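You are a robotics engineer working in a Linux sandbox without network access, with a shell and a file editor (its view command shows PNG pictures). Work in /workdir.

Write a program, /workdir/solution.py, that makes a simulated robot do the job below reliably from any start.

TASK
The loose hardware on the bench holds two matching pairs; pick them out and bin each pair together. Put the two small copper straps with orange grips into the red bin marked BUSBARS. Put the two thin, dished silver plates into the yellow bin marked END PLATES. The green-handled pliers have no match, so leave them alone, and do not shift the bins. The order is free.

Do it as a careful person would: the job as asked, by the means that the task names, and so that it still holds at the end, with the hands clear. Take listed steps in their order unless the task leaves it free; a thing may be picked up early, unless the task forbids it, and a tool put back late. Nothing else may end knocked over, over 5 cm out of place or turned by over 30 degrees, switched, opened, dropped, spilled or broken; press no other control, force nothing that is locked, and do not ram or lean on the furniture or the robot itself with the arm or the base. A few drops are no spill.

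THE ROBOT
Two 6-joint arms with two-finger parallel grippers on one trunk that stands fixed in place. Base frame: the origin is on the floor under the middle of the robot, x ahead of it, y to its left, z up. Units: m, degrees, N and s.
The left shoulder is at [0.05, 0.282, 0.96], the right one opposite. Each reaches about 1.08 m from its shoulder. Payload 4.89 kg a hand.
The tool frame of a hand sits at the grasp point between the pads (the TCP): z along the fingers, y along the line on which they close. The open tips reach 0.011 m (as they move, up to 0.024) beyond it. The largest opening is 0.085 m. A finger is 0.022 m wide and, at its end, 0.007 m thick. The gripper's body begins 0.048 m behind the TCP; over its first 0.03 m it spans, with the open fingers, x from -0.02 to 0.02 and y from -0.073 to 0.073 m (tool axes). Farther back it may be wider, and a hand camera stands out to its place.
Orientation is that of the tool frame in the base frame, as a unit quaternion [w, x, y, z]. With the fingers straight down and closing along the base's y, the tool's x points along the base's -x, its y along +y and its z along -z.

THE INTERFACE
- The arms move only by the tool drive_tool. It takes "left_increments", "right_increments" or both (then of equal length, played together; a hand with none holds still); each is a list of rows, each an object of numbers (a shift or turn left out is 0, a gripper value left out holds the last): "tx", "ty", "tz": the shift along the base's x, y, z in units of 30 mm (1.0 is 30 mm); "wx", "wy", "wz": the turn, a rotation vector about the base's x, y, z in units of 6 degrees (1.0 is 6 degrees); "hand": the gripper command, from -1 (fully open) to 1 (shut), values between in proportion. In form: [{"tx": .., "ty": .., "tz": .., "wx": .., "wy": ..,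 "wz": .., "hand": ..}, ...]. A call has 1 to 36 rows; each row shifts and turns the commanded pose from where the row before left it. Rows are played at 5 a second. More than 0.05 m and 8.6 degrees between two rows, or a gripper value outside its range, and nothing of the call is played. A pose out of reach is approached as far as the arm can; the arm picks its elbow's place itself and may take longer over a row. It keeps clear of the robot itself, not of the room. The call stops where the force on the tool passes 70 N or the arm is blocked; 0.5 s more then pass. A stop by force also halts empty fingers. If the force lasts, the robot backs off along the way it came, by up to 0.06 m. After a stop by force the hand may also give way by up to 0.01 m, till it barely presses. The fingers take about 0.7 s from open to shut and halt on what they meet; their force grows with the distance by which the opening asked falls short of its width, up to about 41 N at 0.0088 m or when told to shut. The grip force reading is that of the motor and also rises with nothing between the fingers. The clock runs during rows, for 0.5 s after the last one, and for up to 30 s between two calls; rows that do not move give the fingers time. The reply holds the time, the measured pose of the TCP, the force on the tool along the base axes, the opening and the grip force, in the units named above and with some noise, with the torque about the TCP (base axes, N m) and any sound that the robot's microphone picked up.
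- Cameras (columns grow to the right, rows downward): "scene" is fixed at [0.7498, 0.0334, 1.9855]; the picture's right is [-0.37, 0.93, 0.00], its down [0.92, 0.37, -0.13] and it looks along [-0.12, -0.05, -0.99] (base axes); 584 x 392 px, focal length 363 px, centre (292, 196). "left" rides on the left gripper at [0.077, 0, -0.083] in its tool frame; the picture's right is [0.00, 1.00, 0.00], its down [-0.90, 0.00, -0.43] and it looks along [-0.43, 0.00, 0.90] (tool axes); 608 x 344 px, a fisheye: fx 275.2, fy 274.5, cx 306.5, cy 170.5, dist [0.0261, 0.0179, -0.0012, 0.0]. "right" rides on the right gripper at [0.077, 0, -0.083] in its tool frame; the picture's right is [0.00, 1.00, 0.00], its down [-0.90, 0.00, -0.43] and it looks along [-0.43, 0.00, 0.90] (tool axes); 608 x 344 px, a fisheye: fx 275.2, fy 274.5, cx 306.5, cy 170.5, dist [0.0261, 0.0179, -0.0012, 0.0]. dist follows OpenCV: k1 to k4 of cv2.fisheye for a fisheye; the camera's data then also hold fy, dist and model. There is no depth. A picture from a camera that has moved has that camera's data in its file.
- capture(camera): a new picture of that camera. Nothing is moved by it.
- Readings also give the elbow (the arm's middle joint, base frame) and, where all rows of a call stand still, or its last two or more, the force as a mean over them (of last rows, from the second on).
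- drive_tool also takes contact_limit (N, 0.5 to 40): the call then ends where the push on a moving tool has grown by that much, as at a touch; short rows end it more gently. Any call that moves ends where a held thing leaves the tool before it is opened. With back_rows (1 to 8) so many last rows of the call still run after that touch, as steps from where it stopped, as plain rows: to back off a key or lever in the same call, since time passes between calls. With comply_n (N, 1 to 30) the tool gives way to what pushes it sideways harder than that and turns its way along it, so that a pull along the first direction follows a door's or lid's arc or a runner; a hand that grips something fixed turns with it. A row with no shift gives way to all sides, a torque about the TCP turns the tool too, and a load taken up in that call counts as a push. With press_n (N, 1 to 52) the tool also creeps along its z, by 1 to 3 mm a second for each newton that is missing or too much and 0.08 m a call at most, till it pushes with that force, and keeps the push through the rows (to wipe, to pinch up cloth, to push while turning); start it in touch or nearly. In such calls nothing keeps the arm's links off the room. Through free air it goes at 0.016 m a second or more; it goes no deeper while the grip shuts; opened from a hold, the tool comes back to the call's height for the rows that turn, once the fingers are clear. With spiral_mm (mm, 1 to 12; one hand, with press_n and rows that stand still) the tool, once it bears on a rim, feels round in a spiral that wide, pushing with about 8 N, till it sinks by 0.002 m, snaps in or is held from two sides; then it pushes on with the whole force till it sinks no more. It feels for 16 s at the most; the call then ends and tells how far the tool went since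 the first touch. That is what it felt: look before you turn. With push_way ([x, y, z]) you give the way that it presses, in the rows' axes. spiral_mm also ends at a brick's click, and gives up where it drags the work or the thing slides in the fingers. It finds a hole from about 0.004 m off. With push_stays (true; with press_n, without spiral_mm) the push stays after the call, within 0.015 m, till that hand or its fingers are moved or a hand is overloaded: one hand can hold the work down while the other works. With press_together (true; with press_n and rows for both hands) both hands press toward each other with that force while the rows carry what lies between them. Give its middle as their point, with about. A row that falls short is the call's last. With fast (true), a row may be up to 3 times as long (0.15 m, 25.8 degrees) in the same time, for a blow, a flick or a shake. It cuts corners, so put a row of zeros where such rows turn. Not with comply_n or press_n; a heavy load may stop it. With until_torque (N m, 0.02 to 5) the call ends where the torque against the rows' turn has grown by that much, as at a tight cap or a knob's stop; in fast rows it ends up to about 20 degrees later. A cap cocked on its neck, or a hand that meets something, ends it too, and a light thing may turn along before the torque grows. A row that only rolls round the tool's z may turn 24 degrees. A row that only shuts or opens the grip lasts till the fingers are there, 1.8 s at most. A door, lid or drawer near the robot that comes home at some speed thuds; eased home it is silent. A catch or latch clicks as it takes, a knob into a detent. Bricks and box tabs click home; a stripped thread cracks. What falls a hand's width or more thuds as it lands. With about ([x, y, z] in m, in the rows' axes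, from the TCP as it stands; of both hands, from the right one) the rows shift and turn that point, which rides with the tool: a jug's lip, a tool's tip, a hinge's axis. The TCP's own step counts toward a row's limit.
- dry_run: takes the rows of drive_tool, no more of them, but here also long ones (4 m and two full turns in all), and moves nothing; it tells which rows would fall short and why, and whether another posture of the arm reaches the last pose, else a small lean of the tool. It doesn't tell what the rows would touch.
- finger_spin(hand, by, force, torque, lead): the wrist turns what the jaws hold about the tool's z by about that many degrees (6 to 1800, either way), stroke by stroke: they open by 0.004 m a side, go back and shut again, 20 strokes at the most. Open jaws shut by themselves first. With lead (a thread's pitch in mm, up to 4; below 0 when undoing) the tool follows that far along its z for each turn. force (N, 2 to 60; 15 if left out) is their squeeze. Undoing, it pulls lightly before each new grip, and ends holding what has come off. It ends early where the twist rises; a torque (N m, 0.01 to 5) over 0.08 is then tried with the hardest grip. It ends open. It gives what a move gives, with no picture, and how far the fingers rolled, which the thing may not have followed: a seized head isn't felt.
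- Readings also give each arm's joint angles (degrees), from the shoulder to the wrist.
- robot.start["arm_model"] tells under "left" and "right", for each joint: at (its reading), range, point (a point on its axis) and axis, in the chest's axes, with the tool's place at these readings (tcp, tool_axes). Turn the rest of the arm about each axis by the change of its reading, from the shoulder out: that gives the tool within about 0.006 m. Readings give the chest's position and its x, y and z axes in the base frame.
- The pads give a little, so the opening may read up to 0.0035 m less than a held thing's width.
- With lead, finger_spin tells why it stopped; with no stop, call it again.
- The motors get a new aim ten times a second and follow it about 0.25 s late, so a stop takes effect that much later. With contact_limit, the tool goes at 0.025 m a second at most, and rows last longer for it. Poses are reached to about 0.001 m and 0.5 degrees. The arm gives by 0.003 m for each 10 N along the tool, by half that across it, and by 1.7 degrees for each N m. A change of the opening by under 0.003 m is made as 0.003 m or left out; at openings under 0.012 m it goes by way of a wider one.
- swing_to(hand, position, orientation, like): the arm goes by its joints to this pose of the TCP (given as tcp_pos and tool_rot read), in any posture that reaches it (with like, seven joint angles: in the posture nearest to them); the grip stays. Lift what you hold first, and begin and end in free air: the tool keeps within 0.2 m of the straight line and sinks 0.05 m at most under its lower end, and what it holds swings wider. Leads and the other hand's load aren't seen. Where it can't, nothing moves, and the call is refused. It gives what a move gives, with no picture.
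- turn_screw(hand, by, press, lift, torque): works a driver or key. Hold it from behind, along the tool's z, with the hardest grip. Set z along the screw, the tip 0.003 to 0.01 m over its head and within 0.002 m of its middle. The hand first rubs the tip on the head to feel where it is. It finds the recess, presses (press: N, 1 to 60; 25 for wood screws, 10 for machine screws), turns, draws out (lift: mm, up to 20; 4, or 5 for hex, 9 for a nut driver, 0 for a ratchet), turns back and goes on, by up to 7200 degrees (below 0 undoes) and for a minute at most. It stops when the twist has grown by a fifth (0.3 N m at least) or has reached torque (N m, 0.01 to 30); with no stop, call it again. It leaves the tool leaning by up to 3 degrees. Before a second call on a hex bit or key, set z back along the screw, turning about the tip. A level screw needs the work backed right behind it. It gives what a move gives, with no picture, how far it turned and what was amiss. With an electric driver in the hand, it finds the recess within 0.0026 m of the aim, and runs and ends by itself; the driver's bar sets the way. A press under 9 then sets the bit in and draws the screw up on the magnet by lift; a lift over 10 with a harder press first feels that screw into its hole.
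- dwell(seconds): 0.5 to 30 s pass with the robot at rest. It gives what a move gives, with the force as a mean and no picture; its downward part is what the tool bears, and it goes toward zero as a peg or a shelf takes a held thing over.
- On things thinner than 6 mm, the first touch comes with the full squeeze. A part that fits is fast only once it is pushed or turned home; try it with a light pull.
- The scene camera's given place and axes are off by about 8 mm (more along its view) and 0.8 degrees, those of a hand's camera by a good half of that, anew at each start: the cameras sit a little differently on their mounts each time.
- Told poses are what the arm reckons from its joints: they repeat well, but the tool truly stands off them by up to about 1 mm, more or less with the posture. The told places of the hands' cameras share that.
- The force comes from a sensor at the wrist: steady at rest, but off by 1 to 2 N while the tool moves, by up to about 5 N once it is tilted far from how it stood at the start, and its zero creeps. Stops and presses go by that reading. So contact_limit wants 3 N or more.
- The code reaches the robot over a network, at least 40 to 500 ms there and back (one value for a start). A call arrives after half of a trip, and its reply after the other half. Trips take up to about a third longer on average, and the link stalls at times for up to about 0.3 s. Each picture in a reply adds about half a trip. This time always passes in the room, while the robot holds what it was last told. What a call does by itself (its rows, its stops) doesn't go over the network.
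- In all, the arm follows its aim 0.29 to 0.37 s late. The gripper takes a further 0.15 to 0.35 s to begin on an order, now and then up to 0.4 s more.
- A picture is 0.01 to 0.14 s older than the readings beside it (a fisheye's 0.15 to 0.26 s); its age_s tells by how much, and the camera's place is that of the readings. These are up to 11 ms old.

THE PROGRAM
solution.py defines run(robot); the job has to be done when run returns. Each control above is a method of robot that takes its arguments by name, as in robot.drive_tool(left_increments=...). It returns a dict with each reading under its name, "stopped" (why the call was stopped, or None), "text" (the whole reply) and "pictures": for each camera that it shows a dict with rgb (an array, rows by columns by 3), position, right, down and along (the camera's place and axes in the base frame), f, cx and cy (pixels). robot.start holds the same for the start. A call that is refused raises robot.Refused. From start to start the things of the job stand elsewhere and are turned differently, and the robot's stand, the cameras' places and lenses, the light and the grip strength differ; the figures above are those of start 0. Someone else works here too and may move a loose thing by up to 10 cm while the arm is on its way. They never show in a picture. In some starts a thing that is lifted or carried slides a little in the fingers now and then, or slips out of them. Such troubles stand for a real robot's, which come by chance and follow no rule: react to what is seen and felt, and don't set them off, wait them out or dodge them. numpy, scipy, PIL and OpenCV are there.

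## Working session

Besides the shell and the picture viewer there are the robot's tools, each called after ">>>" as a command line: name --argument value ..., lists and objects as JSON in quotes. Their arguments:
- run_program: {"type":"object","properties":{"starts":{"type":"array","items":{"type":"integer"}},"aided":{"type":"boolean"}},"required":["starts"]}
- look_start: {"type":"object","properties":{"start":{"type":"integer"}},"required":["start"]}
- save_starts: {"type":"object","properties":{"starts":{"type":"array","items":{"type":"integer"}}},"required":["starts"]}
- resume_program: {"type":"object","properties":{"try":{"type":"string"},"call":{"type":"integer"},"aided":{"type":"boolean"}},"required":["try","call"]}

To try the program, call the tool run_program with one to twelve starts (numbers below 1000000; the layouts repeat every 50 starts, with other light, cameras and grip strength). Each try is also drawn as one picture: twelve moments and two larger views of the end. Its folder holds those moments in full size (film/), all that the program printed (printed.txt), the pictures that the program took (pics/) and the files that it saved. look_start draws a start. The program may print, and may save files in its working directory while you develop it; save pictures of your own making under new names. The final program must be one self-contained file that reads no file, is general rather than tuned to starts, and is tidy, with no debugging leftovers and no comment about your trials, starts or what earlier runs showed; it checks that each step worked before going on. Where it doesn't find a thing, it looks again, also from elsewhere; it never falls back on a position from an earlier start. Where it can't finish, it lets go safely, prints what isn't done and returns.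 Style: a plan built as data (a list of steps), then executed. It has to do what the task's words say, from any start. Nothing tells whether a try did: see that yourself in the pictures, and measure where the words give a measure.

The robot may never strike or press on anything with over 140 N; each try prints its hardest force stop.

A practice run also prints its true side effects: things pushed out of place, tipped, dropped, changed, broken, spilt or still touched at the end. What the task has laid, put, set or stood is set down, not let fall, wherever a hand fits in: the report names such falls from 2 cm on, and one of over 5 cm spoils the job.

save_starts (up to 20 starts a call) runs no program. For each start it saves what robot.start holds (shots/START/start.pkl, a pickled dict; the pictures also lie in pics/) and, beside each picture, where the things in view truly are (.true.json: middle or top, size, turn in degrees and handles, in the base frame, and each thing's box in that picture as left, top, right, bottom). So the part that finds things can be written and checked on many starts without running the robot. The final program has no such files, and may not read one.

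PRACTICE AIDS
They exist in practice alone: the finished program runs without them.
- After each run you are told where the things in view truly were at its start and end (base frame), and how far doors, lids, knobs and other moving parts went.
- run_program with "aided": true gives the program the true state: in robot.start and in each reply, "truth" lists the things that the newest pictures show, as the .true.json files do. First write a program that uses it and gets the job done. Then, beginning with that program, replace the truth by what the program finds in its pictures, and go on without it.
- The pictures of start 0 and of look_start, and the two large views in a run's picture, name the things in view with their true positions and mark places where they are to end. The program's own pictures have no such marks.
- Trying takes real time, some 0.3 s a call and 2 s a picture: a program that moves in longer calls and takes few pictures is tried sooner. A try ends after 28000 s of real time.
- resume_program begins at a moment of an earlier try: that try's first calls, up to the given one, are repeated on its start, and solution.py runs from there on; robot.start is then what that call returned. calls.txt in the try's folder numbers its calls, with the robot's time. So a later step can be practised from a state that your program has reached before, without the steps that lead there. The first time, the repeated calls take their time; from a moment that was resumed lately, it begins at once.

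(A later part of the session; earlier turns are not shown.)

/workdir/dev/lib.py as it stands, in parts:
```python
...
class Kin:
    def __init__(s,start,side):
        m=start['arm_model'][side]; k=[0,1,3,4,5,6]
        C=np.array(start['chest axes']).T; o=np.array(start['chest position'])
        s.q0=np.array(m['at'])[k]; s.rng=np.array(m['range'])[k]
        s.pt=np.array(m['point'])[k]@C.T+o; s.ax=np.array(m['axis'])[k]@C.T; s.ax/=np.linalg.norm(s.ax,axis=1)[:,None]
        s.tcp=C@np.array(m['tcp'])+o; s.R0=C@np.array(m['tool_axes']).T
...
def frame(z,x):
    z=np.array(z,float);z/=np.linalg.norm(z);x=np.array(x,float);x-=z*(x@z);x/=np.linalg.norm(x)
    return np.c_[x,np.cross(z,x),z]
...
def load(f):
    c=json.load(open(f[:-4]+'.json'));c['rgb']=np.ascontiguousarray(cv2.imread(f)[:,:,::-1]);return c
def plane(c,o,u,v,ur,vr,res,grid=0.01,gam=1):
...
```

View /workdir/dev/z2.png

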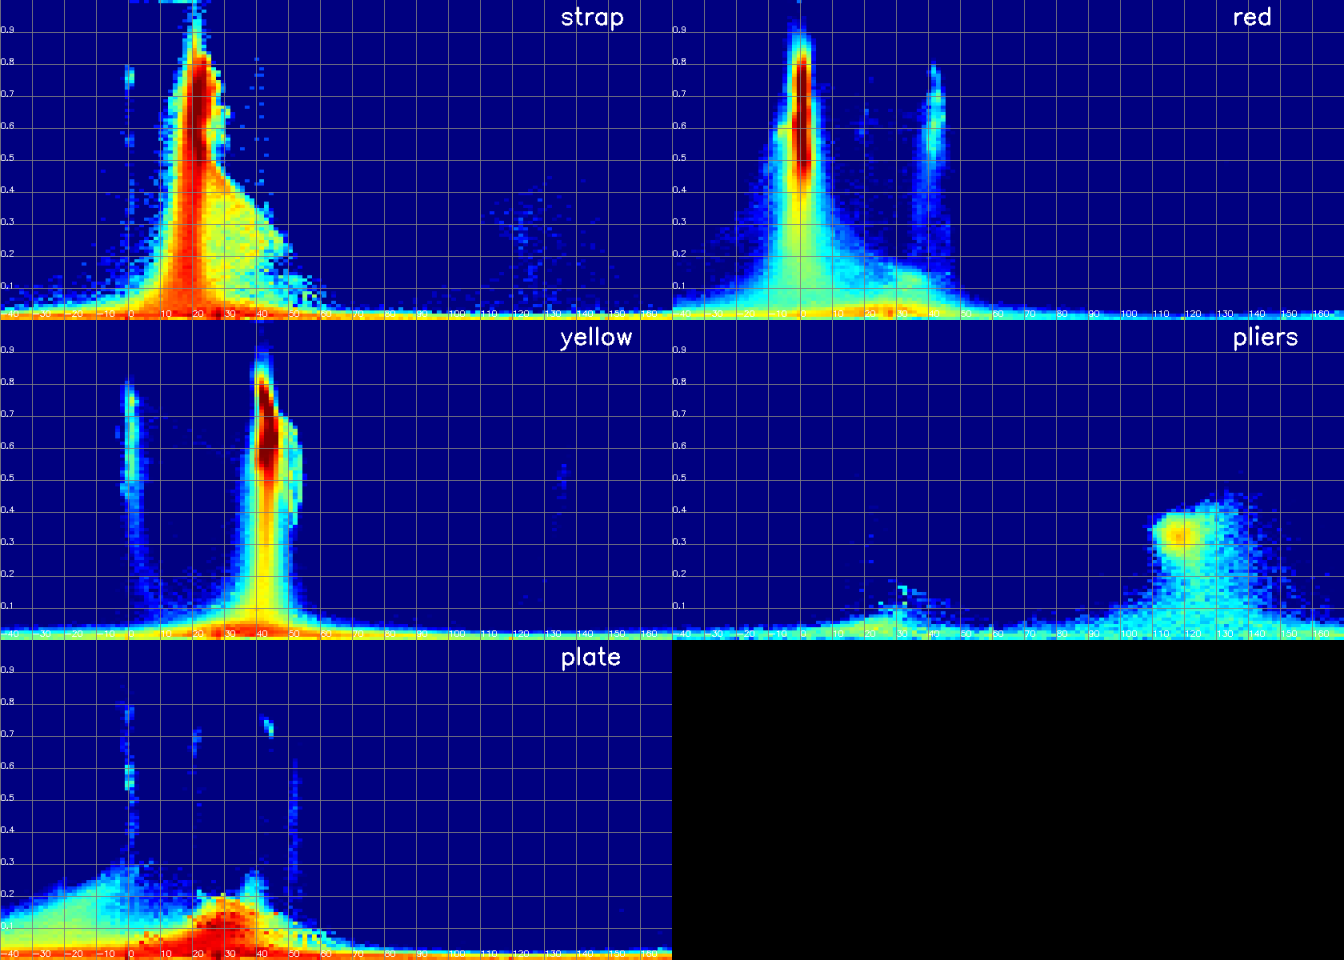

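```bash
cd /workdir; mkdir -p dev/src; cat > dev/src/a_geometry.py <<'E'
"""Sorts two copper straps into the red bin and two end plates into the yellow bin.

Straps are pinched from above. A plate is wider than the jaws, so it is slid until one end
overhangs the bench, pinched by its faces, stood in the bin and lowered onto its floor.
Units are metres, degrees and newtons, in the robot's base frame.
"""
import itertools
from collections import namedtuple
from dataclasses import dataclass

import cv2
import numpy as np
from scipy.spatial.transform import Rotation

# ---------------------------------------------------------------- the bench and its things

BENCH = 0.860                  # height of the bench top
LANE = 0.26                    # depth of the clear strip along the front edge
SIZE = {'strap': (0.090, 0.025, 0.014), 'plate': (0.148, 0.088, 0.006),
        'pliers': (0.180, 0.056, 0.016), 'red': (0.235, 0.150, 0.125), 'yellow': (0.235, 0.150, 0.125)}
GRIP_LENGTH, TAB_HEIGHT = 0.044, 0.003          # the strap's orange grip and its copper ends
BIN_FLOOR, BIN_LIP, BIN_RIM = 0.004, 0.063, 0.125
BIN_FRONT, BIN_BACK, BIN_LEDGE, BIN_SIDE = 0.105, 0.111, 0.097, 0.068   # inner faces, from its middle
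BIN_FOR = {'strap': 'red', 'plate': 'yellow'}
PAIR = 2


@dataclass(eq=False)
class Thing:
    """Something on the bench. yaw is its long axis; a bin's points at its low front."""
    kind: str
    xy: np.ndarray
    yaw: float
    doubt: float = 0.0         # expected error of xy
    base: float = BENCH        # height of what it lies on

    def point(self, local):
        """Points given along, across and above its footprint, in the base frame."""
        return np.asarray(local, float) @ turn('z', self.yaw).T + [*self.xy, self.base]

    def local(self, points):
        return (np.asarray(points, float) - [*self.xy, self.base]) @ turn('z', self.yaw)


class Setback(Exception):
    """A step did not work; the bench has to be looked at and the plan made anew."""


# ---------------------------------------------------------------- geometry

UP = np.array([0.0, 0.0, 1.0])
DOWN = np.diag([-1.0, 1.0, -1.0])      # fingers down, camera on the robot's side
Pose = namedtuple('Pose', 'p R')       # either field may hold a whole batch


def dot(a, b):
    return np.sum(a * b, axis=-1)


def norm(v):
    return np.linalg.norm(v, axis=-1)


def wrap(angle, period=360):
    return (angle + period / 2) % period - period / 2


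def turn(axis, degrees):
    """Rotation matrices about 'x', 'y' or 'z'."""
    angle = np.radians(degrees)
    i = 'xyz'.index(axis)
    j, k = (i + 1) % 3, (i + 2) % 3
    R = np.zeros(np.shape(angle) + (3, 3))
    R[..., i, i] = 1
    R[..., j, j] = R[..., k, k] = np.cos(angle)
    R[..., k, j] = np.sin(angle)
    R[..., j, k] = -np.sin(angle)
    return R


def apply(R, v):
    return (R @ np.asarray(v, float)[..., None])[..., 0]


def transposed(R):
    return np.swapaxes(R, -1, -2)


def carried(pose, points):
    """Points of a moving frame at each of its poses: (..., points, 3)."""
    return points @ transposed(pose.R) + pose.p[..., None, :]


def compose(a, b):
    return Pose(a.p + apply(a.R, b.p), a.R @ b.R)


def inverted(a):
    return Pose(-apply(transposed(a.R), a.p), transposed(a.R))


def shifted(pose, by):
    return Pose(pose.p + by, pose.R)


def one(poses, index):
    return Pose(poses.p[index], poses.R[index])


def vectors(*parts):
    return np.stack(np.broadcast_arrays(*parts), axis=-1).astype(float)


def grid(*axes):
    """All combinations of the given values, one in each row."""
    return np.stack(np.meshgrid(*axes, indexing='ij'), axis=-1).reshape(-1, len(axes)).astype(float)


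def chain(corners, spacing):
    """Points along a broken line."""
    corners = np.asarray(corners, float)
    legs = [np.linspace(a, b, int(np.ceil(norm(b - a) / spacing)), endpoint=False)
            for a, b in zip(corners, corners[1:])]
    return np.vstack(legs + [corners[-1:]])


def outline(length, width, z, spacing):
    corners = [(1, 1), (-1, 1), (-1, -1), (1, -1), (1, 1)]
    return chain([(a * length / 2, b * width / 2, z) for a, b in corners], spacing)[:-1]


def climb(score, start, steps, rounds):
    """Best point near start, by a search whose steps halve whenever no neighbour is better."""
    best, steps = np.asarray(start, float), np.asarray(steps, float)
    around = grid(*[(0, -1, 1)] * len(best))
    while rounds:
        tried = best + around * steps
        values = score(tried)
        winner = np.argmax(values)
        best = tried[winner]
        if winner == 0:
            steps, rounds = steps / 2, rounds - 1
    return best, values[winner]


# ---------------------------------------------------------------- the arms and hands

SIGN = {'right': 1, 'left': -1}
UPPER_ARM, FOREARM, SIDE_OFFSET, WRIST, HAND = 0.425, 0.392, 0.134, 0.100, 0.242
JOINT_LOW = np.array([-60, -60, 16, -60, 25, -171])     # the part of the ranges that is used
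JOINT_HIGH = np.array([120, 105, 155, 270, 150, 171])
OPEN = 0.0853
CAMERA = np.array([0.077, 0.0, -0.083])


def shoulder(side):
    return np.array([0.06, -0.42 * SIGN[side], 0.96])


def arm_plane(angle):
    return vectors(np.cos(angle), np.sin(angle), 0), vectors(-np.sin(angle), np.cos(angle), 0)


def joints_for(side, pose):
    """Joint angles of the elbow-up posture; NaN where the pose is too far away."""
    s, x, z = SIGN[side], pose.R[..., 0], pose.R[..., 2]
    w = pose.p - HAND * z - shoulder(side)
    with np.errstate(invalid='ignore', divide='ignore'):
        swing = np.arctan2(w[..., 1], w[..., 0]) - np.arcsin(s * SIDE_OFFSET / norm(w[..., :2]))
        u, n = arm_plane(swing)
        k = np.cross(z, n)
        k /= norm(k)[..., None]
        out, up = dot(w - WRIST * k, u), (w - WRIST * k)[..., 2]
        elbow = np.arccos((out ** 2 + up ** 2 - UPPER_ARM ** 2 - FOREARM ** 2) / (2 * UPPER_ARM * FOREARM))
        bend = np.arccos(s * dot(z, n))
    lift = np.arctan2(out, up) - np.arctan2(FOREARM * np.sin(elbow), UPPER_ARM + FOREARM * np.cos(elbow))
    nod = lift + elbow + np.arctan2(k[..., 2], dot(k, u))
    roll = s * np.arctan2(dot(np.cross(x, k), z), -dot(k, x))
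    return np.degrees(vectors(s * swing, lift, elbow, nod, bend, roll))


def pose_for(side, joints):
    """The tool's pose at these joint angles, and points along the forearm and wrist."""
    s = SIGN[side]
    swing, lift, elbow, nod, bend, roll = np.moveaxis(np.radians(joints), -1, 0)[..., None]
    u, n = arm_plane(s * swing[..., 0])
    upper, fore, k = (np.sin(a) * u + np.cos(a) * UP
                      for a in (lift, lift + elbow, np.pi / 2 + lift + elbow - nod))
    middle = shoulder(side) + UPPER_ARM * upper
    end = middle + FOREARM * fore
    v = end + s * SIDE_OFFSET * n
    w = v + WRIST * k
    z = s * np.cos(bend) * n + np.sin(bend) * np.cross(n, k)
    x = -np.cos(roll) * k - np.sin(s * roll) * np.cross(z, k)
    links = np.stack([middle, (middle + end) / 2, end, v, w, w + 0.06 * z], axis=-2)
    return Pose(w + HAND * z, np.stack([x, np.cross(z, x), z], axis=-1)), links


def slack(side, pose):
    """Degrees left to the nearest joint limit; negative where the pose is out of reach."""
    joints = joints_for(side, pose)
    return np.nan_to_num(np.minimum(joints - JOINT_LOW, JOINT_HIGH - joints).min(-1), nan=-99)


def tip_reach(opening):
    """How far the fingertips stand out beyond the TCP."""
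    return np.sqrt(0.0572 ** 2 - (opening / 2 - 0.0068) ** 2) - 0.0331


def finger_points(opening):
    """Points along the edges of the finger on the tool's +y side."""
    y, z = opening / 2, tip_reach(opening)
    profile = np.array([(0.011, y, z - 0.037), (0.011, y, z), (0.011, y + 0.008, z),
                        (0.011, y + 0.014, z - 0.02), (0.016, y + 0.032, z - 0.045),
                        (0.02, 0.064 + 0.06 * opening, -0.063 - 0.33 * opening), (0.02, 0.041, -0.1)])
    edge = chain(profile, 0.014)
    return np.vstack([edge, edge * [-1, 1, 1]])


def hand_points(opening):
    """Points on the hull of the hand: fingers, camera, connector box and wrist."""
    finger = finger_points(opening)
    camera = chain([(0.04, 0.014, -0.11), (0.062, 0.014, -0.096), (0.088, 0.014, -0.084),
                    (0.098, 0.014, -0.104)], 0.014)
    box = [(-0.03, 0.018, -0.084), (-0.055, 0.018, -0.084), (-0.055, 0.018, -0.119)]
    half = np.vstack([finger, camera, box])
    ring = apply(turn('z', np.arange(0, 360, 45)), [0.041, 0, 0])
    return np.vstack([half, half * [1, -1, 1], ring - 0.103 * UP, ring - 0.14 * UP])


E
cat > dev/src/b_vision.py <<'E'
# ---------------------------------------------------------------- seeing

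HUES = {'red': (-14, 10), 'strap': (11, 33), 'yellow': (35, 60), 'pliers': (95, 160)}


def project(picture, rays):
    """Pixels of rays that are given in the camera's own axes (right, down, along)."""
    radius = np.maximum(norm(rays[..., :2]), 1e-9)
    angle = np.arctan2(radius, rays[..., 2])
    if picture.get('model') == 'fisheye':
        reach = angle * np.polyval([*picture['dist'][::-1], 1], angle ** 2)
    else:
        reach = np.tan(np.minimum(angle, 1.4))
    focal = [picture['f'], picture.get('fy', picture['f'])]
    return rays[..., :2] * (reach / radius)[..., None] * focal + [picture['cx'], picture['cy']]


def camera_pose(picture, mount=np.zeros(4)):
    """The camera's pose; mount corrects the told one by a shift along its axes and a roll."""
    R = np.column_stack([picture['right'], picture['down'], picture['along']])
    return Pose(np.array(picture['position']) + R @ mount[:3], R @ turn('z', mount[3]))


def gradient(image, sigma):
    smooth = cv2.GaussianBlur(image, (0, 0), sigma)
    return np.dstack([cv2.Sobel(smooth, cv2.CV_32F, 1, 0), cv2.Sobel(smooth, cv2.CV_32F, 0, 1)]) / 8


def ramp(value, low, high):
    return np.clip((value - low) / (high - low), 0, 1)


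def lookup(image, pixels):
    """Values of the nearest pixels; beyond the image, those of its border."""
    columns = np.clip(np.rint(pixels[..., 0]), 0, image.shape[1] - 1).astype(np.intp)
    rows = np.clip(np.rint(pixels[..., 1]), 0, image.shape[0] - 1).astype(np.intp)
    return image[rows, columns]


def fit_mount(picture, tool):
    """Mount error of a hand's camera from the outline of the open pads, and how well that fits."""
    y, z = OPEN / 2, tip_reach(OPEN) + 0.0002
    edge = chain([(0.011, y + 0.0075, z - 0.006), (0.011, y + 0.0075, z), (0.011, y, z),
                  (-0.011, y, z), (-0.011, y, z - 0.025)], 0.0015)
    to_camera = compose(inverted(camera_pose(picture)), tool)
    pads = np.stack([carried(to_camera, edge * [1, s, 1]) for s in (1, -1)])
    along = np.diff(project(picture, pads), axis=1)
    outward = along[..., ::-1] / norm(along)[..., None] * [[[1, -1]], [[-1, 1]]]
    outward, points = outward.reshape(-1, 2), (pads[:, 1:] + pads[:, :-1]).reshape(-1, 3) / 2
    zoom = 4
    bright = cv2.resize(picture['rgb'].max(2).astype(np.float32), None, fx=zoom, fy=zoom)
    slope = gradient(bright / np.percentile(bright, 80), zoom) * zoom

    def score(mounts):
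        rays = (points - mounts[:, None, :3]) @ turn('z', mounts[:, 3])
        rise = dot(lookup(slope, (project(picture, rays) + 0.5) * zoom - 0.5), -outward)
        return np.tanh(rise / 0.12).mean(-1)

    across = np.arange(-0.011, 0.0111, 0.001)
    tried = grid(across, across, np.arange(-0.015, 0.0151, 0.0025), [0])
    return climb(score, tried[np.argmax(score(tried))], [0.0005, 0.0005, 0.001, 0.4], 4)


class View:
    """A picture, white-balanced and resampled as if its camera looked straight down."""

    def __init__(self, picture, mount=None, hidden=()):
        """hidden lists convex bodies, each as points, that stand before the camera."""
        camera = camera_pose(picture) if mount is None else camera_pose(picture, mount)
        self.eye, self.focal, self.calibrated = camera.p, picture['f'], mount is not None
        self.middle = int(self.focal * (1.5 if picture.get('model') == 'fisheye' else 1.0))
        steps = np.arange(-self.middle, self.middle + 1) / self.focal
        rays = vectors(steps[None, :], steps[:, None], -1) @ camera.R
        source = project(picture, rays).astype(np.float32)
        usable = np.zeros(picture['rgb'].shape[:2], np.uint8)
        usable[2:-2, 2:-2] = 1
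        for body in hidden:
            pixels = project(picture, (body - camera.p) @ camera.R)
            hull = cv2.convexHull(np.rint(pixels).astype(np.int32))
            cv2.fillConvexPoly(usable, hull, 0)
            cv2.polylines(usable, [hull], True, 0, 9)
        self.valid = (cv2.remap(usable, source, None, cv2.INTER_NEAREST) > 0) & (rays[..., 2] > 0.45 * norm(rays))
        rgb = cv2.remap(picture['rgb'].astype(np.float32), source, None, cv2.INTER_LINEAR)
        self.rgb = rgb / self.white(picture['rgb'][usable > 0].astype(np.float32))
        hue, self.saturation, value = cv2.split(cv2.cvtColor(cv2.GaussianBlur(self.rgb, (0, 0), 0.7),
                                                             cv2.COLOR_RGB2HSV))
        self.chroma, hue = self.saturation * value, wrap(hue)
        self.hue_of = {kind: (hue > low) & (hue < high) & self.valid for kind, (low, high) in HUES.items()}
        self.slope = gradient(self.rgb.mean(2), 1.0)
        self.slope[cv2.erode(self.valid.astype(np.uint8), np.ones((5, 5))) == 0] = 0

    @staticmethod
    def white(colours):
        """Colour of the bench: the brighter of the picture's greys."""
        value = colours.max(1)
        grey = colours.min(1) > 0.62 * value
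        return np.median(colours[grey & (value >= np.percentile(value[grey], 60))], axis=0)

    def pixel_size(self, z=BENCH):
        return (self.eye[2] - z) / self.focal

    def pixels(self, points):
        return (points[..., :2] - self.eye[:2]) / self.pixel_size(points[..., 2:]) + self.middle

    def places(self, pixels, z):
        return (np.asarray(pixels) - self.middle) * self.pixel_size(z) + self.eye[:2]

    def sample(self, layer, poses, points):
        """A layer's values at a thing's points, for each (x, y, yaw) it might have."""
        frames = Pose(vectors(poses[:, 0], poses[:, 1], 0), turn('z', poses[:, 2]))
        return lookup(layer, self.pixels(carried(frames, points)))

    def share(self, thing):
        """How much of a thing's outline is in sight."""
        length, width, height = SIZE[thing.kind]
        pixels = self.pixels(thing.point(outline(length, width, height, 0.01)))
        return np.mean(lookup(self.valid, pixels) & np.all(np.abs(pixels - self.middle) < self.middle, -1))

    def doubt(self, xy):
        height, aside = self.eye[2] - BENCH, norm(xy - self.eye[:2])
        return 0.001 + 0.006 * (height + aside ** 2 / height) + (0 if self.calibrated else 0.01)

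    def thing(self, kind, pose, base=BENCH):
        return Thing(kind, np.array(pose[:2]), wrap(pose[2]), self.doubt(pose[:2]), base)

    def seeds(self, layer, z, blur, least):
        """Places at height z where the blurred layer peaks, the strongest first."""
        sigma = blur / self.pixel_size(z)
        shrink = max(1, int(sigma / 2))
        smooth = cv2.GaussianBlur(cv2.blur(layer, (shrink, shrink))[::shrink, ::shrink], (0, 0), sigma / shrink)
        rows, columns = np.nonzero((smooth >= cv2.dilate(smooth, np.ones((5, 5)))) & (smooth > least))
        order = np.argsort(-smooth[rows, columns])
        return self.places(vectors(columns, rows)[order] * shrink, z)


def best_fit(score, seed, reach, step, period=180, turn_step=10):
    """The (x, y, yaw) near a seed at which a model scores best, and that score."""
    shifts = np.arange(-reach, reach + step / 2, step)
    tried = grid(seed[0] + shifts, seed[1] + shifts, np.arange(0, period, turn_step))
    starts = tried[np.argsort(-score(tried))[:3]]
    return max((climb(score, start, [step / 2, step / 2, turn_step / 2], 4) for start in starts),
               key=lambda fit: fit[1])


def distinct(fits, apart):
    """Poses of the best fits that lie apart from each other."""
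    kept = []
    for pose, _ in sorted(fits, key=lambda fit: -fit[1]):
        if all(norm(pose[:2] - other[:2]) > apart for other in kept):
            kept.append(pose)
    return kept


def find_straps(view, wanted, base=BENCH):
    """Straps at the places that wanted(xy) accepts: a vivid grip between two duller ends."""
    length, width, height = SIZE['strap']
    orange = (view.hue_of['strap'] * ramp(view.chroma, 0.1, 0.8)).astype(np.float32)
    orange = cv2.GaussianBlur(orange, (0, 0), max(0.7, 0.0012 / view.pixel_size()))
    grip = grid(np.linspace(-0.02, 0.02, 9), np.linspace(-0.011, 0.011, 5), [base + 0.7 * height])
    ends = grid([-0.043, -0.037, -0.031, 0.031, 0.037, 0.043], [-0.01, 0, 0.01], [base + TAB_HEIGHT])
    ring = outline(length + 0.012, width + 0.012, base + height / 2, 0.006)

    def score(poses):
        parts = [view.sample(orange, poses, points).mean(-1) for points in (grip, ends, ring)]
        return parts[0] + 0.3 * parts[1] - 1.3 * parts[2]

    fits = [best_fit(score, seed, 0.016, 0.004)
            for seed in view.seeds(orange, base + height / 2, 0.008, 0.25) if wanted(seed)]
    return [view.thing('strap', pose, base) for pose in distinct([f for f in fits if f[1] > 0.45], 0.02)]


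def find_plates(view, wanted):
    """Plates on the bench: a colourless rectangle, streaked inside and with smooth bench around."""
    length, width, height = SIZE['plate']
    z = BENCH + 0.7 * height
    coloured = cv2.dilate((view.saturation > 0.38).astype(np.uint8), np.ones((7, 7))) > 0
    slope = np.where(coloured[..., None], 0, view.slope)
    blur = max(0.7, 0.001 / view.pixel_size())
    rough = cv2.GaussianBlur(ramp(norm(slope), 0.012, 0.035), (0, 0), blur)
    inner = grid(np.linspace(-0.066, 0.066, 10), np.linspace(-0.036, 0.036, 7), [z])
    ring = np.vstack([outline(length + 2 * gap, width + 2 * gap, z, 0.012)
                      for gap in (0.002 + 2.5 * view.pixel_size(), 0.008 + 2.5 * view.pixel_size())])
    along, across = np.linspace(-0.46, 0.46, 12) * length, np.linspace(-0.44, 0.44, 12) * width
    sides = np.vstack([grid([-length / 2, length / 2], across, [z]),
                       grid([-width / 2, width / 2], along, [z])[:, [1, 0, 2]]])
    facing = np.repeat([0, 90], len(sides) // 2)

    def coarse(poses):
        return view.sample(rough, poses, inner).mean(-1) - view.sample(rough, poses, ring).mean(-1)

    def edges(poses):
        normal = np.radians(poses[:, 2:] + facing)
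        rise = np.abs(dot(view.sample(slope, poses, sides), vectors(np.cos(normal), np.sin(normal))))
        return np.tanh(rise / 0.05).mean(-1)

    fits = []
    for seed in view.seeds(rough, z, 0.025, 0.25):
        if wanted(seed):
            start, _ = best_fit(coarse, seed, 0.03, 0.006)
            near = start + grid(*[np.linspace(-0.008, 0.008, 9)] * 2, np.linspace(-6, 6, 7))
            pose, value = climb(lambda poses: coarse(poses) + edges(poses),
                                near[np.argmax(coarse(near) + edges(near))], [0.001, 0.001, 1], 3)
            fits.append((pose, value, coarse(pose[None])[0], edges(pose[None])[0]))
    view.fits = fits
    return [view.thing('plate', pose) for pose in distinct([f[:2] for f in fits if f[1] > 0.85], 0.06)]


def find_pliers(view, wanted):
    """The pliers, from their two green handles, which close in toward the jaws."""
    green = (view.hue_of['pliers'] * ramp(view.saturation, 0.12, 0.28)).astype(np.float32)
    green = cv2.GaussianBlur(green, (0, 0), 0.002 / view.pixel_size())
    z = BENCH + 0.008
    handle = chain([(-0.082, 0.018, z), (-0.04, 0.02, z), (0.01, 0.011, z)], 0.006)
    handles = np.vstack([handle, handle * [1, -1, 1]])
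    gaps = np.vstack([chain([(-0.085, 0, z), (-0.03, 0, z)], 0.006), outline(0.2, 0.074, z, 0.015)])

    def score(poses):
        return view.sample(green, poses, handles).mean(-1) - view.sample(green, poses, gaps).mean(-1)

    fits = [best_fit(score, seed, 0.048, 0.006, 360) for seed in view.seeds(green, z, 0.025, 0.12) if wanted(seed)]
    return [view.thing('pliers', pose) for pose in distinct([f for f in fits if f[1] > 0.45], 0.1)]


def bin_faces():
    """The bin's floor and walls as quadrilaterals, with its front toward +x."""
    top, bottom = np.array([0.1175, 0.075, BIN_RIM]), np.array([0.112, 0.070, 0])
    lip = bottom + (top - bottom) * BIN_LIP / BIN_RIM

    def corners(level, *signs):
        return [level * [x, y, 1] for x, y in signs]

    walls = [corners(bottom, a, b) + corners(upper, b, a) for upper, a, b in [
        (top, (1, 1), (-1, 1)), (top, (1, -1), (-1, -1)), (top, (-1, 1), (-1, -1)), (lip, (1, 1), (1, -1))]]
    return np.array(walls + [corners(bottom, (1, 1), (-1, 1), (-1, -1), (1, -1))])


def find_bin(view, colour, wanted):
    """The bin of this colour, by fitting its silhouette; None if it is not in sight."""
    vivid = view.saturation > 0.33
    mine = cv2.morphologyEx((view.hue_of[colour] & vivid).astype(np.uint8), cv2.MORPH_OPEN, np.ones((3, 3)))
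    other = view.hue_of['red' if colour == 'yellow' else 'yellow'] & vivid
    _, labels, stats, _ = cv2.connectedComponentsWithStats(cv2.dilate(mine, np.ones((5, 5))))
    area = stats[1:, cv2.CC_STAT_AREA] * view.pixel_size(BENCH + BIN_LIP) ** 2
    blobs = [(area[i], view.places(np.argwhere(labels == i + 1).mean(0)[::-1], BENCH + BIN_LIP))
             for i in np.flatnonzero(area > 0.012)]
    blobs = [blob for blob in blobs if wanted(blob[1])]
    if not blobs:
        return None
    seed = max(blobs, key=lambda blob: blob[0])[1]
    evidence = np.where(mine, 1, np.where(view.valid & ~other, -1, 0)).astype(np.float32)
    faces = bin_faces().reshape(-1, 3) + BENCH * UP

    def scorer(shrink):
        small = cv2.blur(evidence, (shrink, shrink))[::shrink, ::shrink].copy()

        def score(poses):
            frames = Pose(vectors(poses[:, 0], poses[:, 1], 0), turn('z', poses[:, 2]))
            values = []
            for corners in view.pixels(carried(frames, faces)) / shrink:
                low = np.clip(corners.min(0), 0, len(small) - 1).astype(int)
                high = np.clip(corners.max(0) + 2, low + 1, len(small)).astype(int)
                part = small[low[1]:high[1], low[0]:high[0]]
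                mask = np.zeros(part.shape, np.uint8)
                for face in np.rint((corners - low) * 16).astype(np.int32).reshape(-1, 4, 2):
                    cv2.fillConvexPoly(mask, face, 1, shift=4)
                values.append(cv2.mean(part, mask)[0] * cv2.countNonZero(mask))
            return np.array(values)
        return score

    rough = scorer(max(1, round(0.005 / view.pixel_size())))
    start, _ = best_fit(rough, seed, 0.03, 0.03, 360, 15)
    pose, value = max((climb(scorer(1), start + [0, 0, flip], [0.003, 0.003, 1.5], 3) for flip in (0, 180)),
                      key=lambda fit: fit[1])
    view.binfit = value / max(1, np.sum(mine[labels == lookup(labels, view.pixels(np.r_[seed, BENCH + BIN_LIP]))]))
    return view.thing(colour, pose)


def find_edge(view, near=None):
    """The bench's front edge as (x at y = 0, dx/dy, doubt): a long step up to the bright top."""
    ys = view.eye[1] + np.linspace(-0.9, 0.9, 120) * (view.eye[2] - BENCH)
    step = np.tanh((view.slope[..., 0] - np.abs(view.slope[..., 1])) / 0.03)
    light = view.rgb.mean(2)

    def points(lines, behind=0.0):
        return view.pixels(vectors(lines[:, :1] + behind + lines[:, 1:] * (ys - view.eye[1]), ys, BENCH))

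    def score(lines):
        return lookup(step, points(lines)).mean(-1)

    xs = np.arange(0.35, 0.8, view.pixel_size()) if near is None else near + np.arange(-0.03, 0.03, 0.001)
    tried = grid(xs, np.linspace(-0.06, 0.06, 13))
    gap = 4 * view.pixel_size()
    flat = np.median(np.abs(lookup(light, points(tried, gap)) - lookup(light, points(tried, gap + 0.025))), -1)
    tried = tried[flat < 0.06]
    if not len(tried):
        return None
    (x, slant), value = climb(score, tried[np.argmax(score(tried))], [0.001, 0.004], 3)
    view.edgefit = value
    return (x - slant * view.eye[1], slant, view.doubt(np.array([x, view.eye[1]]))) if value > 0.15 else None


E
cat > dev/vt.py <<'E'
import sys,pickle,json,time,types
import numpy as np,cv2
S=types.ModuleType('S');sys.modules['S']=S
exec(open('dev/src/a_geometry.py').read()+open('dev/src/b_vision.py').read(),S.__dict__)
from scipy.spatial.transform import Rotation as Rot
def quat2R(q): return Rot.from_quat([q[1],q[2],q[3],q[0]]).as_matrix()
ALL=list(range(20))+list(range(50,70))+list(range(100,120))
def start(s): return pickle.load(open(f'shots/{s}/start.pkl','rb'))
def tool(d,side): return S.Pose(np.array(d[side+'_tcp_pos']),quat2R(d[side+'_tool_rot']))
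def truth(s):
    out={}
    for r in (s%50,s%50+50,s%50+100):
      for c in ['scene','left','right']:
        for t in json.load(open(f'shots/{r}/pics/000_{c}.true.json'))['things']: out[(t['name'],tuple(t['centre']))]=t
    return conv(list(out.values()))
def conv(ts):
    bins=sorted(t['centre'][1] for t in ts if t['name']=='parts bin');L=[]
    for t in ts:
        k={'copper busbar':'strap','pliers':'pliers','end plate':'plate'}.get(t['name']) or ('red' if t['centre'][1]>np.mean(bins) else 'yellow')
        L.append(S.Thing(k,np.array(t['centre'][:2]),t['yaw']-(90 if t['name']=='parts bin' else 0)))
    return L
def view(d,cam):
    p=d['pictures'][cam]
    if cam=='scene': return S.View(p)
    T=tool(d,cam);m,v=S.fit_mount(p,T);f=S.finger_points(S.OPEN)
    return S.View(p,m,[S.carried(T,g*[1,s,1]) for s in (1,-1) for g in (f[f[:,2]>-0.028],f[f[:,2]<-0.02])]+[S.carried(T,S.grid([-.02,.02],[-.05,0,.05],[-.048,-.07]))])
def draw(v,things,col=(255,0,0),im=None):
    if im is None: im=np.clip(v.rgb*200*(0.4+0.6*v.valid[...,None]),0,255).astype(np.uint8)
    for t in things:
        l,w,h=S.SIZE[t.kind]
        polys=[S.outline(l,w,h,1)] if t.kind not in('red','yellow') else S.bin_faces()
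        for P in polys: cv2.polylines(im,[np.rint(v.pixels(t.point(P))*16).astype(np.int32)],True,col,1,cv2.LINE_AA,4)
    return im
E
cat > dev/t1.py <<'E'
import sys; sys.path.insert(0,'dev')
from vt import *
M=[]
t0=time.time()
for s in ALL:
    d=start(s)
    for side in ['left','right']:
        m,v=S.fit_mount(d['pictures'][side],tool(d,side));M.append(np.r_[m[:3]*1000,m[3],v])
M=np.array(M);print(time.time()-t0);np.set_printoptions(suppress=True,precision=2)
print(M.mean(0),M.std(0),M.min(0),M.max(0));print(np.sort(M[:,4])[:12])
E
python dev/t1.py
```

```text
30.118743896484375
[ 0.14 -1.4   1.51  0.01  0.79] [2.8  3.   4.9  0.34 0.06] [-7.69 -8.62 -9.25 -1.4   0.53] [ 6.44  6.   13.75  0.85  0.9 ]
[0.53 0.6  0.62 0.62 0.65 0.65 0.67 0.68 0.68 0.69 0.7  0.71]
```

```bash
cd /workdir; sed -i 's/y, z = OPEN \/ 2, tip_reach(OPEN) + 0.0002/y, z = OPEN \/ 2, 0.010/' dev/src/b_vision.py
cat > dev/t2.py <<'E'
import sys; sys.path.insert(0,'dev')
from vt import *
from multiprocessing import Pool
cv2.setNumThreads(1)
def job(s):
    d=start(s);T=truth(s);out=[]
    for cam in ['scene','left','right']:
        t0=time.time();v=view(d,cam);tm=[time.time()-t0]
        e=S.find_edge(v);tm.append(time.time()-t0)
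        ex=e[0] if e else 0.55
        lane=lambda xy: ex-0.03<xy[0]<ex+0.36 and abs(xy[1])<0.8
        D=S.find_straps(v,lane);tm.append(time.time()-t0)
        D+=S.find_plates(v,lane);tm.append(time.time()-t0)
        D+=S.find_pliers(v,lane);tm.append(time.time()-t0)
        bf={}
        for c in('red','yellow'):
            b=S.find_bin(v,c,lambda xy:ex<xy[0]<ex+0.6 and abs(xy[1])<0.7)
            if b: D.append(b);bf[c]=v.binfit
        tm.append(time.time()-t0)
        out.append(dict(s=s,cam=cam,e=e,ef=getattr(v,'edgefit',0),D=[(t.kind,t.xy,t.yaw,t.doubt,v.share(t)) for t in D],T=[(t.kind,t.xy,t.yaw,v.doubt(t.xy),v.share(t)) for t in T],fits=v.fits,tm=tm,bf=bf))
        im=draw(v,D);
        if e: cv2.polylines(im,[np.rint(v.pixels(np.array([[e[0]+e[1]*y,y,S.BENCH] for y in(-1,1)]))).astype(np.int32)],False,(0,0,255),1)
        cv2.imwrite(f'dev/out/{s}_{cam}.png',np.ascontiguousarray(im.transpose(1,0,2)[::-1,::-1,::-1]))
    return out
if __name__=='__main__':
    L=eval(sys.argv[1]) if len(sys.argv)>1 else ALL
    with Pool(2) as p: R=sum(p.map(job,L),[])
    pickle.dump(R,open('dev/res.pkl','wb'))
E
cat > dev/t3.py <<'E'
import sys; sys.path.insert(0,'dev')
from vt import *
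np.set_printoptions(suppress=True,precision=2,linewidth=200)
R=pickle.load(open('dev/res.pkl','rb'))
print('times',np.diff(np.c_[np.zeros(len(R)),[r['tm'] for r in R]]).mean(0))
E={}
for r in R:
    g='scene' if r['cam']=='scene' else 'hand'
    for k,xy,yaw,db,sh in r['T']:
        c=[d for d in r['D'] if d[0]==k and np.linalg.norm(d[1]-xy)<0.05]
        if not c:
            if sh>0.9: print('MISS',r['s'],r['cam'],k,xy,'doubt %.4f share %.2f'%(db,sh),[np.array(f[1:]) for f in r['fits'] if np.linalg.norm(f[0][:2]-xy)<0.05] if k=='plate' else '')
            continue
        d=c[0];da=S.wrap(d[2]-yaw,180 if k in('strap','plate') else 360)
        if d[4]>(0.9 if k in('strap','plate','pliers') else 0.7):
            E.setdefault((g,k),[]).append(np.r_[(d[1]-xy)*1000,da,np.linalg.norm(d[1]-xy)/d[3]])
            if abs(da)>6 or np.linalg.norm(d[1]-xy)>2.2*d[3]: print('BAD',r['s'],r['cam'],k,(d[1]-xy)*1000,'da %.1f doubt %.4f share %.2f'%(da,d[3],d[4]))
    for d in r['D']:
        if not any(t[0]==d[0] and np.linalg.norm(d[1]-t[1])<0.05 for t in r['T']) and not(d[0]=='pliers' and not any(t[0]=='pliers' for t in r['T'])) and d[4]>0.6:
            print('FALSE',r['s'],r['cam'],d[0],d[1],'doubt %.4f share %.2f'%d[3:],[np.array(f[1:]) for f in r['fits'] if np.linalg.norm(f[0][:2]-d[1])<0.01] if d[0]=='plate' else '')
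for k in sorted(E): a=np.array(E[k]);print(k,len(a),'mean',a.mean(0),'std',a.std(0),'max',np.abs(a).max(0))
for l in range(20):
    q=[r for r in R if r['s']%50==l]
    if q: print(l,' '.join('%s%.0f/%.0f/%.1f'%(r['cam'][0],r['e'][0]*1000,r['e'][1]*1000,r['ef']) if r['e'] else r['cam'][0]+'None%.2f'%r['ef'] for r in q))
E
mkdir -p dev/out; time python dev/t2.py 'range(20)' && python dev/t3.py
```

```text
times [0.42 0.09 0.05 0.33 0.08 0.17]
FALSE 0 scene plate [0.7  0.42] doubt 0.0186 share 1.00 [array([0.95, 0.58, 0.37])]
MISS 0 left plate [ 0.75 -0.32] doubt 0.0095 share 1.00 [array([0.65, 0.5 , 0.15])]
FALSE 0 right plate [0.7  0.44] doubt 0.0103 share 0.83 [array([0.92, 0.67, 0.25])]
BAD 1 scene yellow [-6.46  7.26] da -179.8 doubt 0.0177 share 1.00
FALSE 1 scene plate [0.64 0.36] doubt 0.0192 share 1.00 [array([0.98, 0.64, 0.34])]
FALSE 1 right plate [0.66 0.34] doubt 0.0091 share 1.00 [array([0.96, 0.67, 0.29])]
FALSE 2 right plate [0.65 0.47] doubt 0.0095 share 1.00 [array([1.01, 0.66, 0.35])]
FALSE 3 scene plate [0.62 0.27] doubt 0.0183 share 0.83 [array([0.86, 0.59, 0.27])]
FALSE 3 right plate [0.61 0.26] doubt 0.0087 share 1.00 [array([0.92, 0.57, 0.35]), array([0.93, 0.61, 0.32])]
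FALSE 4 scene plate [0.71 0.4 ] doubt 0.0202 share 1.00 [array([0.91, 0.6 , 0.31]), array([0.92, 0.58, 0.34])]
FALSE 4 right plate [0.71 0.41] doubt 0.0101 share 0.88 [array([0.93, 0.6 , 0.33])]
BAD 5 scene strap [-6.35 18.18] da -9.1 doubt 0.0179 share 1.00
FALSE 5 scene plate [0.87 0.72] doubt 0.0211 share 1.00 [array([1.01, 0.54, 0.47])]
FALSE 5 scene plate [0.66 0.38] doubt 0.0190 share 1.00 [array([1.  , 0.65, 0.36])]
FALSE 5 right plate [0.65 0.36] doubt 0.0088 share 1.00 [array([0.94, 0.62, 0.33])]
BAD 6 scene strap [-16.84  -6.17] da 9.1 doubt 0.0183 share 1.00
FALSE 6 left plate [0.61 0.45] doubt 0.0054 share 1.00 [array([0.87, 0.5 , 0.37])]
FALSE 6 right plate [0.61 0.46] doubt 0.0090 share 1.00 [array([0.88, 0.51, 0.37])]
FALSE 7 scene plate [0.65 0.28] doubt 0.0200 share 1.00 [array([1.03, 0.69, 0.34])]
FALSE 7 scene plate [ 0.9  -0.58] doubt 0.0178 share 1.00 [array([0.86, 0.47, 0.4 ])]
FALSE 7 right plate [0.65 0.28] doubt 0.0092 share 1.00 [array([0.93, 0.62, 0.31]), array([0.93, 0.62, 0.31])]
FALSE 8 scene plate [0.65 0.49] doubt 0.0186 share 1.00 [array([0.88, 0.57, 0.31])]
FALSE 9 scene plate [0.7  0.41] doubt 0.0181 share 1.00 [array([0.86, 0.58, 0.27])]
FALSE 9 right plate [0.71 0.42] doubt 0.0095 share 1.00 [array([0.94, 0.67, 0.27]), array([0.94, 0.64, 0.3 ])]
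FALSE 10 scene plate [0.91 0.74] doubt 0.0204 share 1.00 [array([1.11, 0.52, 0.59])]
FALSE 10 scene plate [0.7  0.52] doubt 0.0190 share 1.00 [array([1.  , 0.66, 0.35])]
FALSE 11 scene plate [0.86 0.75] doubt 0.0213 share 1.00 [array([1.02, 0.56, 0.46])]
MISS 11 left plate [ 0.75 -0.22] doubt 0.0100 share 1.00 [array([0.75, 0.55, 0.21])]
MISS 11 right plate [0.68 0.42] doubt 0.0079 share 1.00 [array([0.65, 0.4 , 0.25])]
FALSE 12 scene plate [0.81 0.68] doubt 0.0208 share 1.00 [array([1.07, 0.6 , 0.47])]
FALSE 12 scene plate [0.61 0.45] doubt 0.0193 share 1.00 [array([1.02, 0.69, 0.33])]
FALSE 12 right plate [0.6  0.48] doubt 0.0100 share 1.00 [array([1.  , 0.67, 0.33])]
FALSE 13 scene plate [0.88 0.71] doubt 0.0206 share 1.00 [array([1.09, 0.53, 0.56])]
FALSE 13 scene plate [0.65 0.34] doubt 0.0183 share 1.00 [array([0.99, 0.67, 0.33])]
BAD 13 left plate [ -9.15 -10.52] da 0.9 doubt 0.0054 share 1.00
FALSE 13 right plate [0.66 0.34] doubt 0.0088 share 1.00 [array([0.98, 0.62, 0.37])]
FALSE 14 scene plate [0.66 0.43] doubt 0.0178 share 1.00 [array([0.92, 0.63, 0.29])]
FALSE 14 right plate [0.66 0.43] doubt 0.0093 share 1.00 [array([0.9 , 0.58, 0.32]), array([0.9 , 0.58, 0.33])]
FALSE 15 scene plate [0.87 0.75] doubt 0.0206 share 1.00 [array([1.07, 0.61, 0.46])]
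FALSE 15 scene plate [0.66 0.53] doubt 0.0197 share 1.00 [array([0.95, 0.63, 0.32])]
FALSE 15 right plate [0.66 0.53] doubt 0.0097 share 1.00 [array([1.  , 0.67, 0.33]), array([1. , 0.7, 0.3])]
FALSE 16 scene plate [0.64 0.18] doubt 0.0209 share 1.00 [array([1.15, 0.7 , 0.45])]
FALSE 17 scene plate [0.73 0.37] doubt 0.0181 share 1.00 [array([0.95, 0.64, 0.3 ])]
FALSE 17 scene plate [0.93 0.7 ] doubt 0.0204 share 1.00 [array([0.93, 0.52, 0.41])]
BAD 17 left plate [-12.97  12.62] da 0.0 doubt 0.0078 share 1.00
BAD 18 scene strap [-8.93  6.94] da -7.0 doubt 0.0187 share 1.00
FALSE 18 scene plate [0.7  0.31] doubt 0.0196 share 1.00 [array([0.95, 0.49, 0.46])]
FALSE 18 scene plate [ 0.93 -0.56] doubt 0.0180 share 1.00 [array([0.93, 0.52, 0.41])]
FALSE 18 scene plate [0.9  0.74] doubt 0.0228 share 1.00 [array([0.86, 0.44, 0.42])]
MISS 18 left plate [ 0.76 -0.4 ] doubt 0.0104 share 1.00 [array([0.67, 0.49, 0.19])]
FALSE 19 scene plate [ 0.95 -0.57] doubt 0.0185 share 1.00 [array([1.1 , 0.66, 0.44])]
FALSE 19 scene plate [0.72 0.36] doubt 0.0194 share 1.00 [array([1.03, 0.67, 0.36])]
FALSE 19 scene plate [0.93 0.71] doubt 0.0221 share 1.00 [array([1.  , 0.54, 0.47])]
BAD 19 left plate [-14.6   -0.43] da 1.5 doubt 0.0064 share 1.00
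('hand', 'plate') 37 mean [-4.97  0.56 -0.45  1.11] std [3.74 4.27 1.3  0.63] max [14.6  12.62  5.    2.58]
('hand', 'pliers') 9 mean [-1.81  4.86  0.35  0.9 ] std [2.8  3.14 0.79 0.46] max [5.36 8.89 1.25 1.93]
('hand', 'strap') 63 mean [-2.86 -0.94  0.36  0.72] std [3.03 2.33 2.16 0.41] max [9.29 7.6  5.12 1.77]
('scene', 'plate') 40 mean [-3.62  0.41 -0.07  0.7 ] std [10.29  8.69  0.93  0.32] max [23.32 22.58  3.12  1.45]
('scene', 'pliers') 10 mean [1.73 4.76 0.38 0.65] std [10.37  8.84  0.5   0.42] max [28.25 16.9   1.25  1.73]
('scene', 'red') 20 mean [-2.69 -1.26  0.15  0.69] std [10.32  8.32  0.98  0.3 ] max [25.19 16.84  3.    1.39]
('scene', 'strap') 40 mean [-3.33 -1.08 -0.59  0.71] std [10.74  8.78  3.16  0.34] max [25.16 22.08  9.12  1.45]
('scene', 'yellow') 20 mean [-3.38 -0.56 -8.8   0.69] std [11.42  7.18 39.24  0.33] max [ 30.35  13.54 179.81   1.65]
0 s581/7/0.9 l586/0/1.0 r585/3/1.0
1 s519/4/0.7 l534/2/1.0 r541/7/1.0
2 s553/9/0.4 l537/3/1.0 r535/-2/0.9
3 s501/10/0.7 l489/0/1.0 r490/3/1.0
4 s598/-9/0.6 l586/3/1.0 r586/0/1.0
5 s533/15/0.8 l531/0/1.0 r534/2/1.0
6 s474/-4/0.6 l490/0/1.0 r487/6/1.0
7 s536/0/0.7 l542/-4/1.0 r535/0/1.0
8 s529/4/0.8 l536/-2/1.0 r537/0/1.0
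9 s581/-4/0.7 l586/2/0.9 r585/3/0.9
10 s580/-3/0.8 l588/-2/1.0 r589/0/1.0
11 s532/0/0.8 l539/0/1.0 r540/2/1.0
12 s497/-15/0.8 l485/-2/1.0 r485/0/1.0
13 s533/1/0.8 l534/0/1.0 r540/0/1.0
14 s544/3/0.6 l538/1/1.0 r537/17/1.0
15 s545/-3/0.7 l537/0/1.0 r541/2/1.0
16 s523/-10/0.6 l542/2/1.0 r539/-2/1.0
17 s614/6/0.8 l581/4/1.0 r585/-1/1.0
18 s582/-8/0.8 l587/2/1.0 r587/-1/1.0
19 s594/8/0.9 l590/0/1.0 r586/0/1.0
real	0m39.170s
user	1m7.686s
sys	0m2.701s
```

```bash
cd /workdir; cat > dev/t1.py <<'E'
import sys; sys.path.insert(0,'dev')
from vt import *
tiles=[]
for s in [0,1,6,13,16,17,19,56,107]:
    d=start(s);T=truth(s)
    for cam in ['scene','left','right']:
        v=view(d,cam)
        ps=sorted([t for t in T if t.kind=='plate' and v.share(t)>0.9],key=lambda t:v.doubt(t.xy))[:1]
        for t in ps:
            P=t.point(S.grid(np.arange(-.11,.11,.001),np.arange(-.075,.075,.001),[0.005])).reshape(220,150,3)
            m=v.pixels(P).astype(np.float32)
            a=np.clip(cv2.remap(v.rgb,m,None,cv2.INTER_LINEAR)*190,0,255).astype(np.uint8)
            b=np.clip(cv2.remap(S.norm(v.slope),m,None,cv2.INTER_LINEAR)/0.06*255,0,255).astype(np.uint8)
            b=np.dstack([b]*3);cv2.rectangle(b,(31,36),(119,184),(255,0,0),1)
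            cv2.putText(a,f'{s}{cam[0]}',(2,12),0,.45,(255,0,0),1)
            tiles.append(np.hstack([a,b]))
while len(tiles)%6: tiles.append(tiles[0]*0)
cv2.imwrite('dev/z.png',np.vstack([np.hstack(tiles[i:i+6]) for i in range(0,len(tiles),6)])[:,:,::-1])
E
python dev/t1.py
```

```text
(no output)
```

View /workdir/dev/z.png

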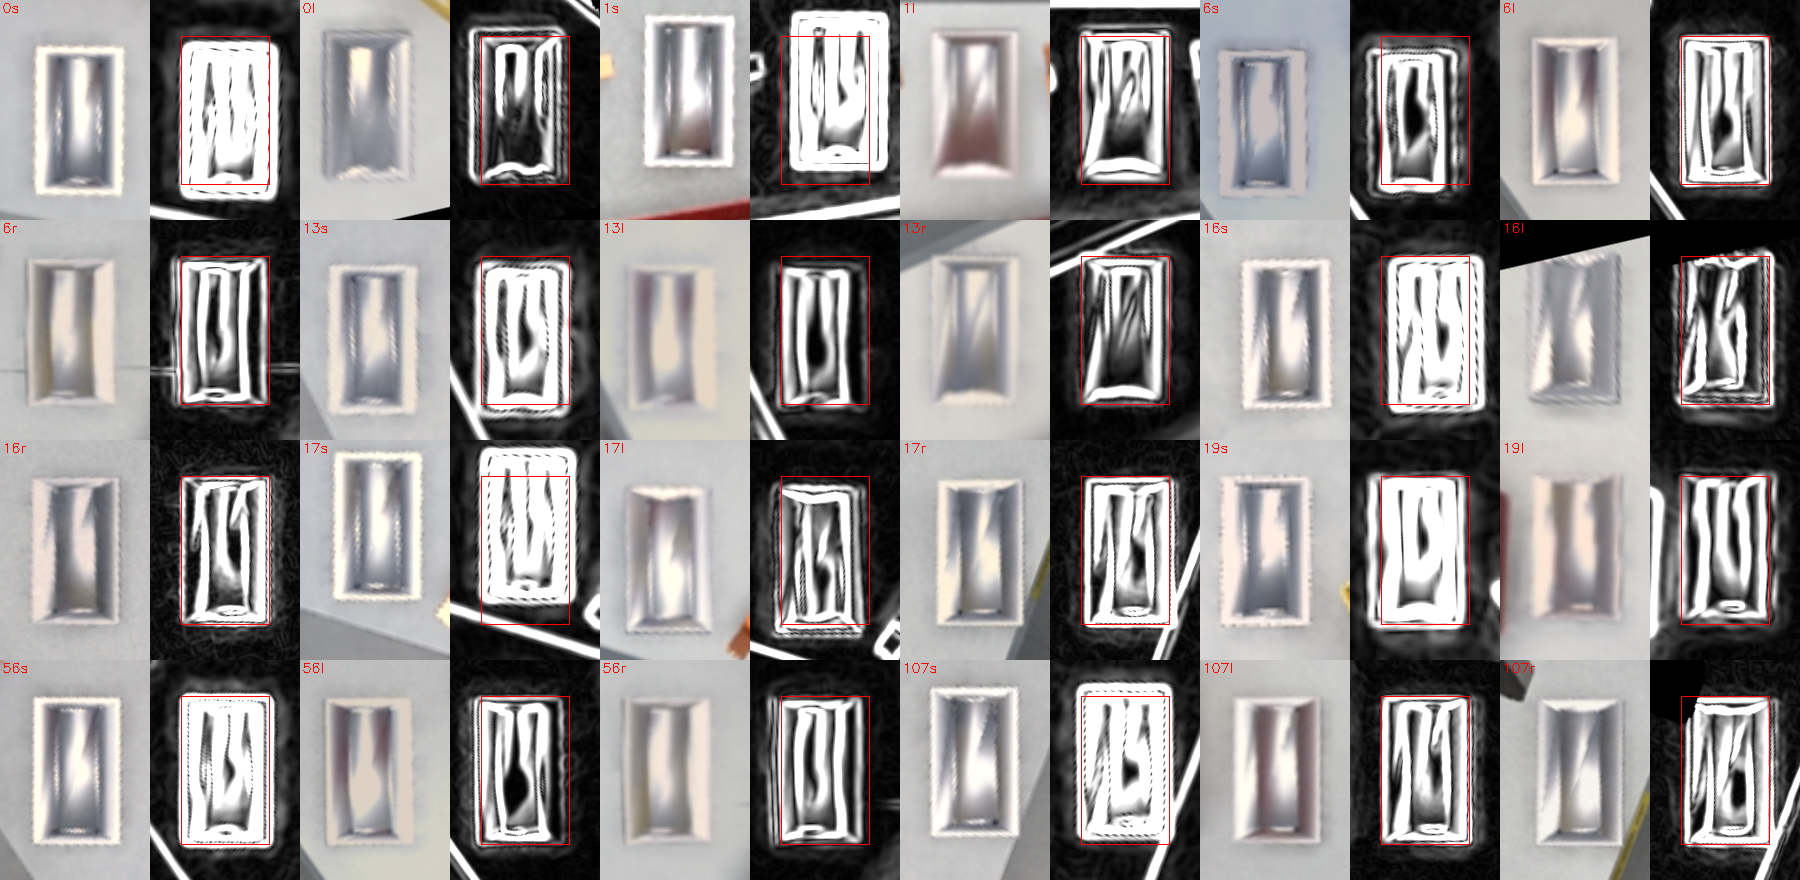

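```bash
cd /workdir; cat > dev/t1.py <<'E'
import sys; sys.path.insert(0,'dev')
from lib import *
a=[]
for f in ['runs/016_start0/pics/014_scene.png','shots/13/pics/000_scene.png']:
    c=load(f)
    a.append(plane(c,[0,0,0.80],[0,1,0],[1,0,0],(-0.7,0.7),(-0.2,0.4),0.001,grid=0.05,gam=0.6))
cv2.imwrite('dev/z.png',np.vstack(a)[:,:,::-1])
E
python dev/t1.py
```

```text
(no output)
```

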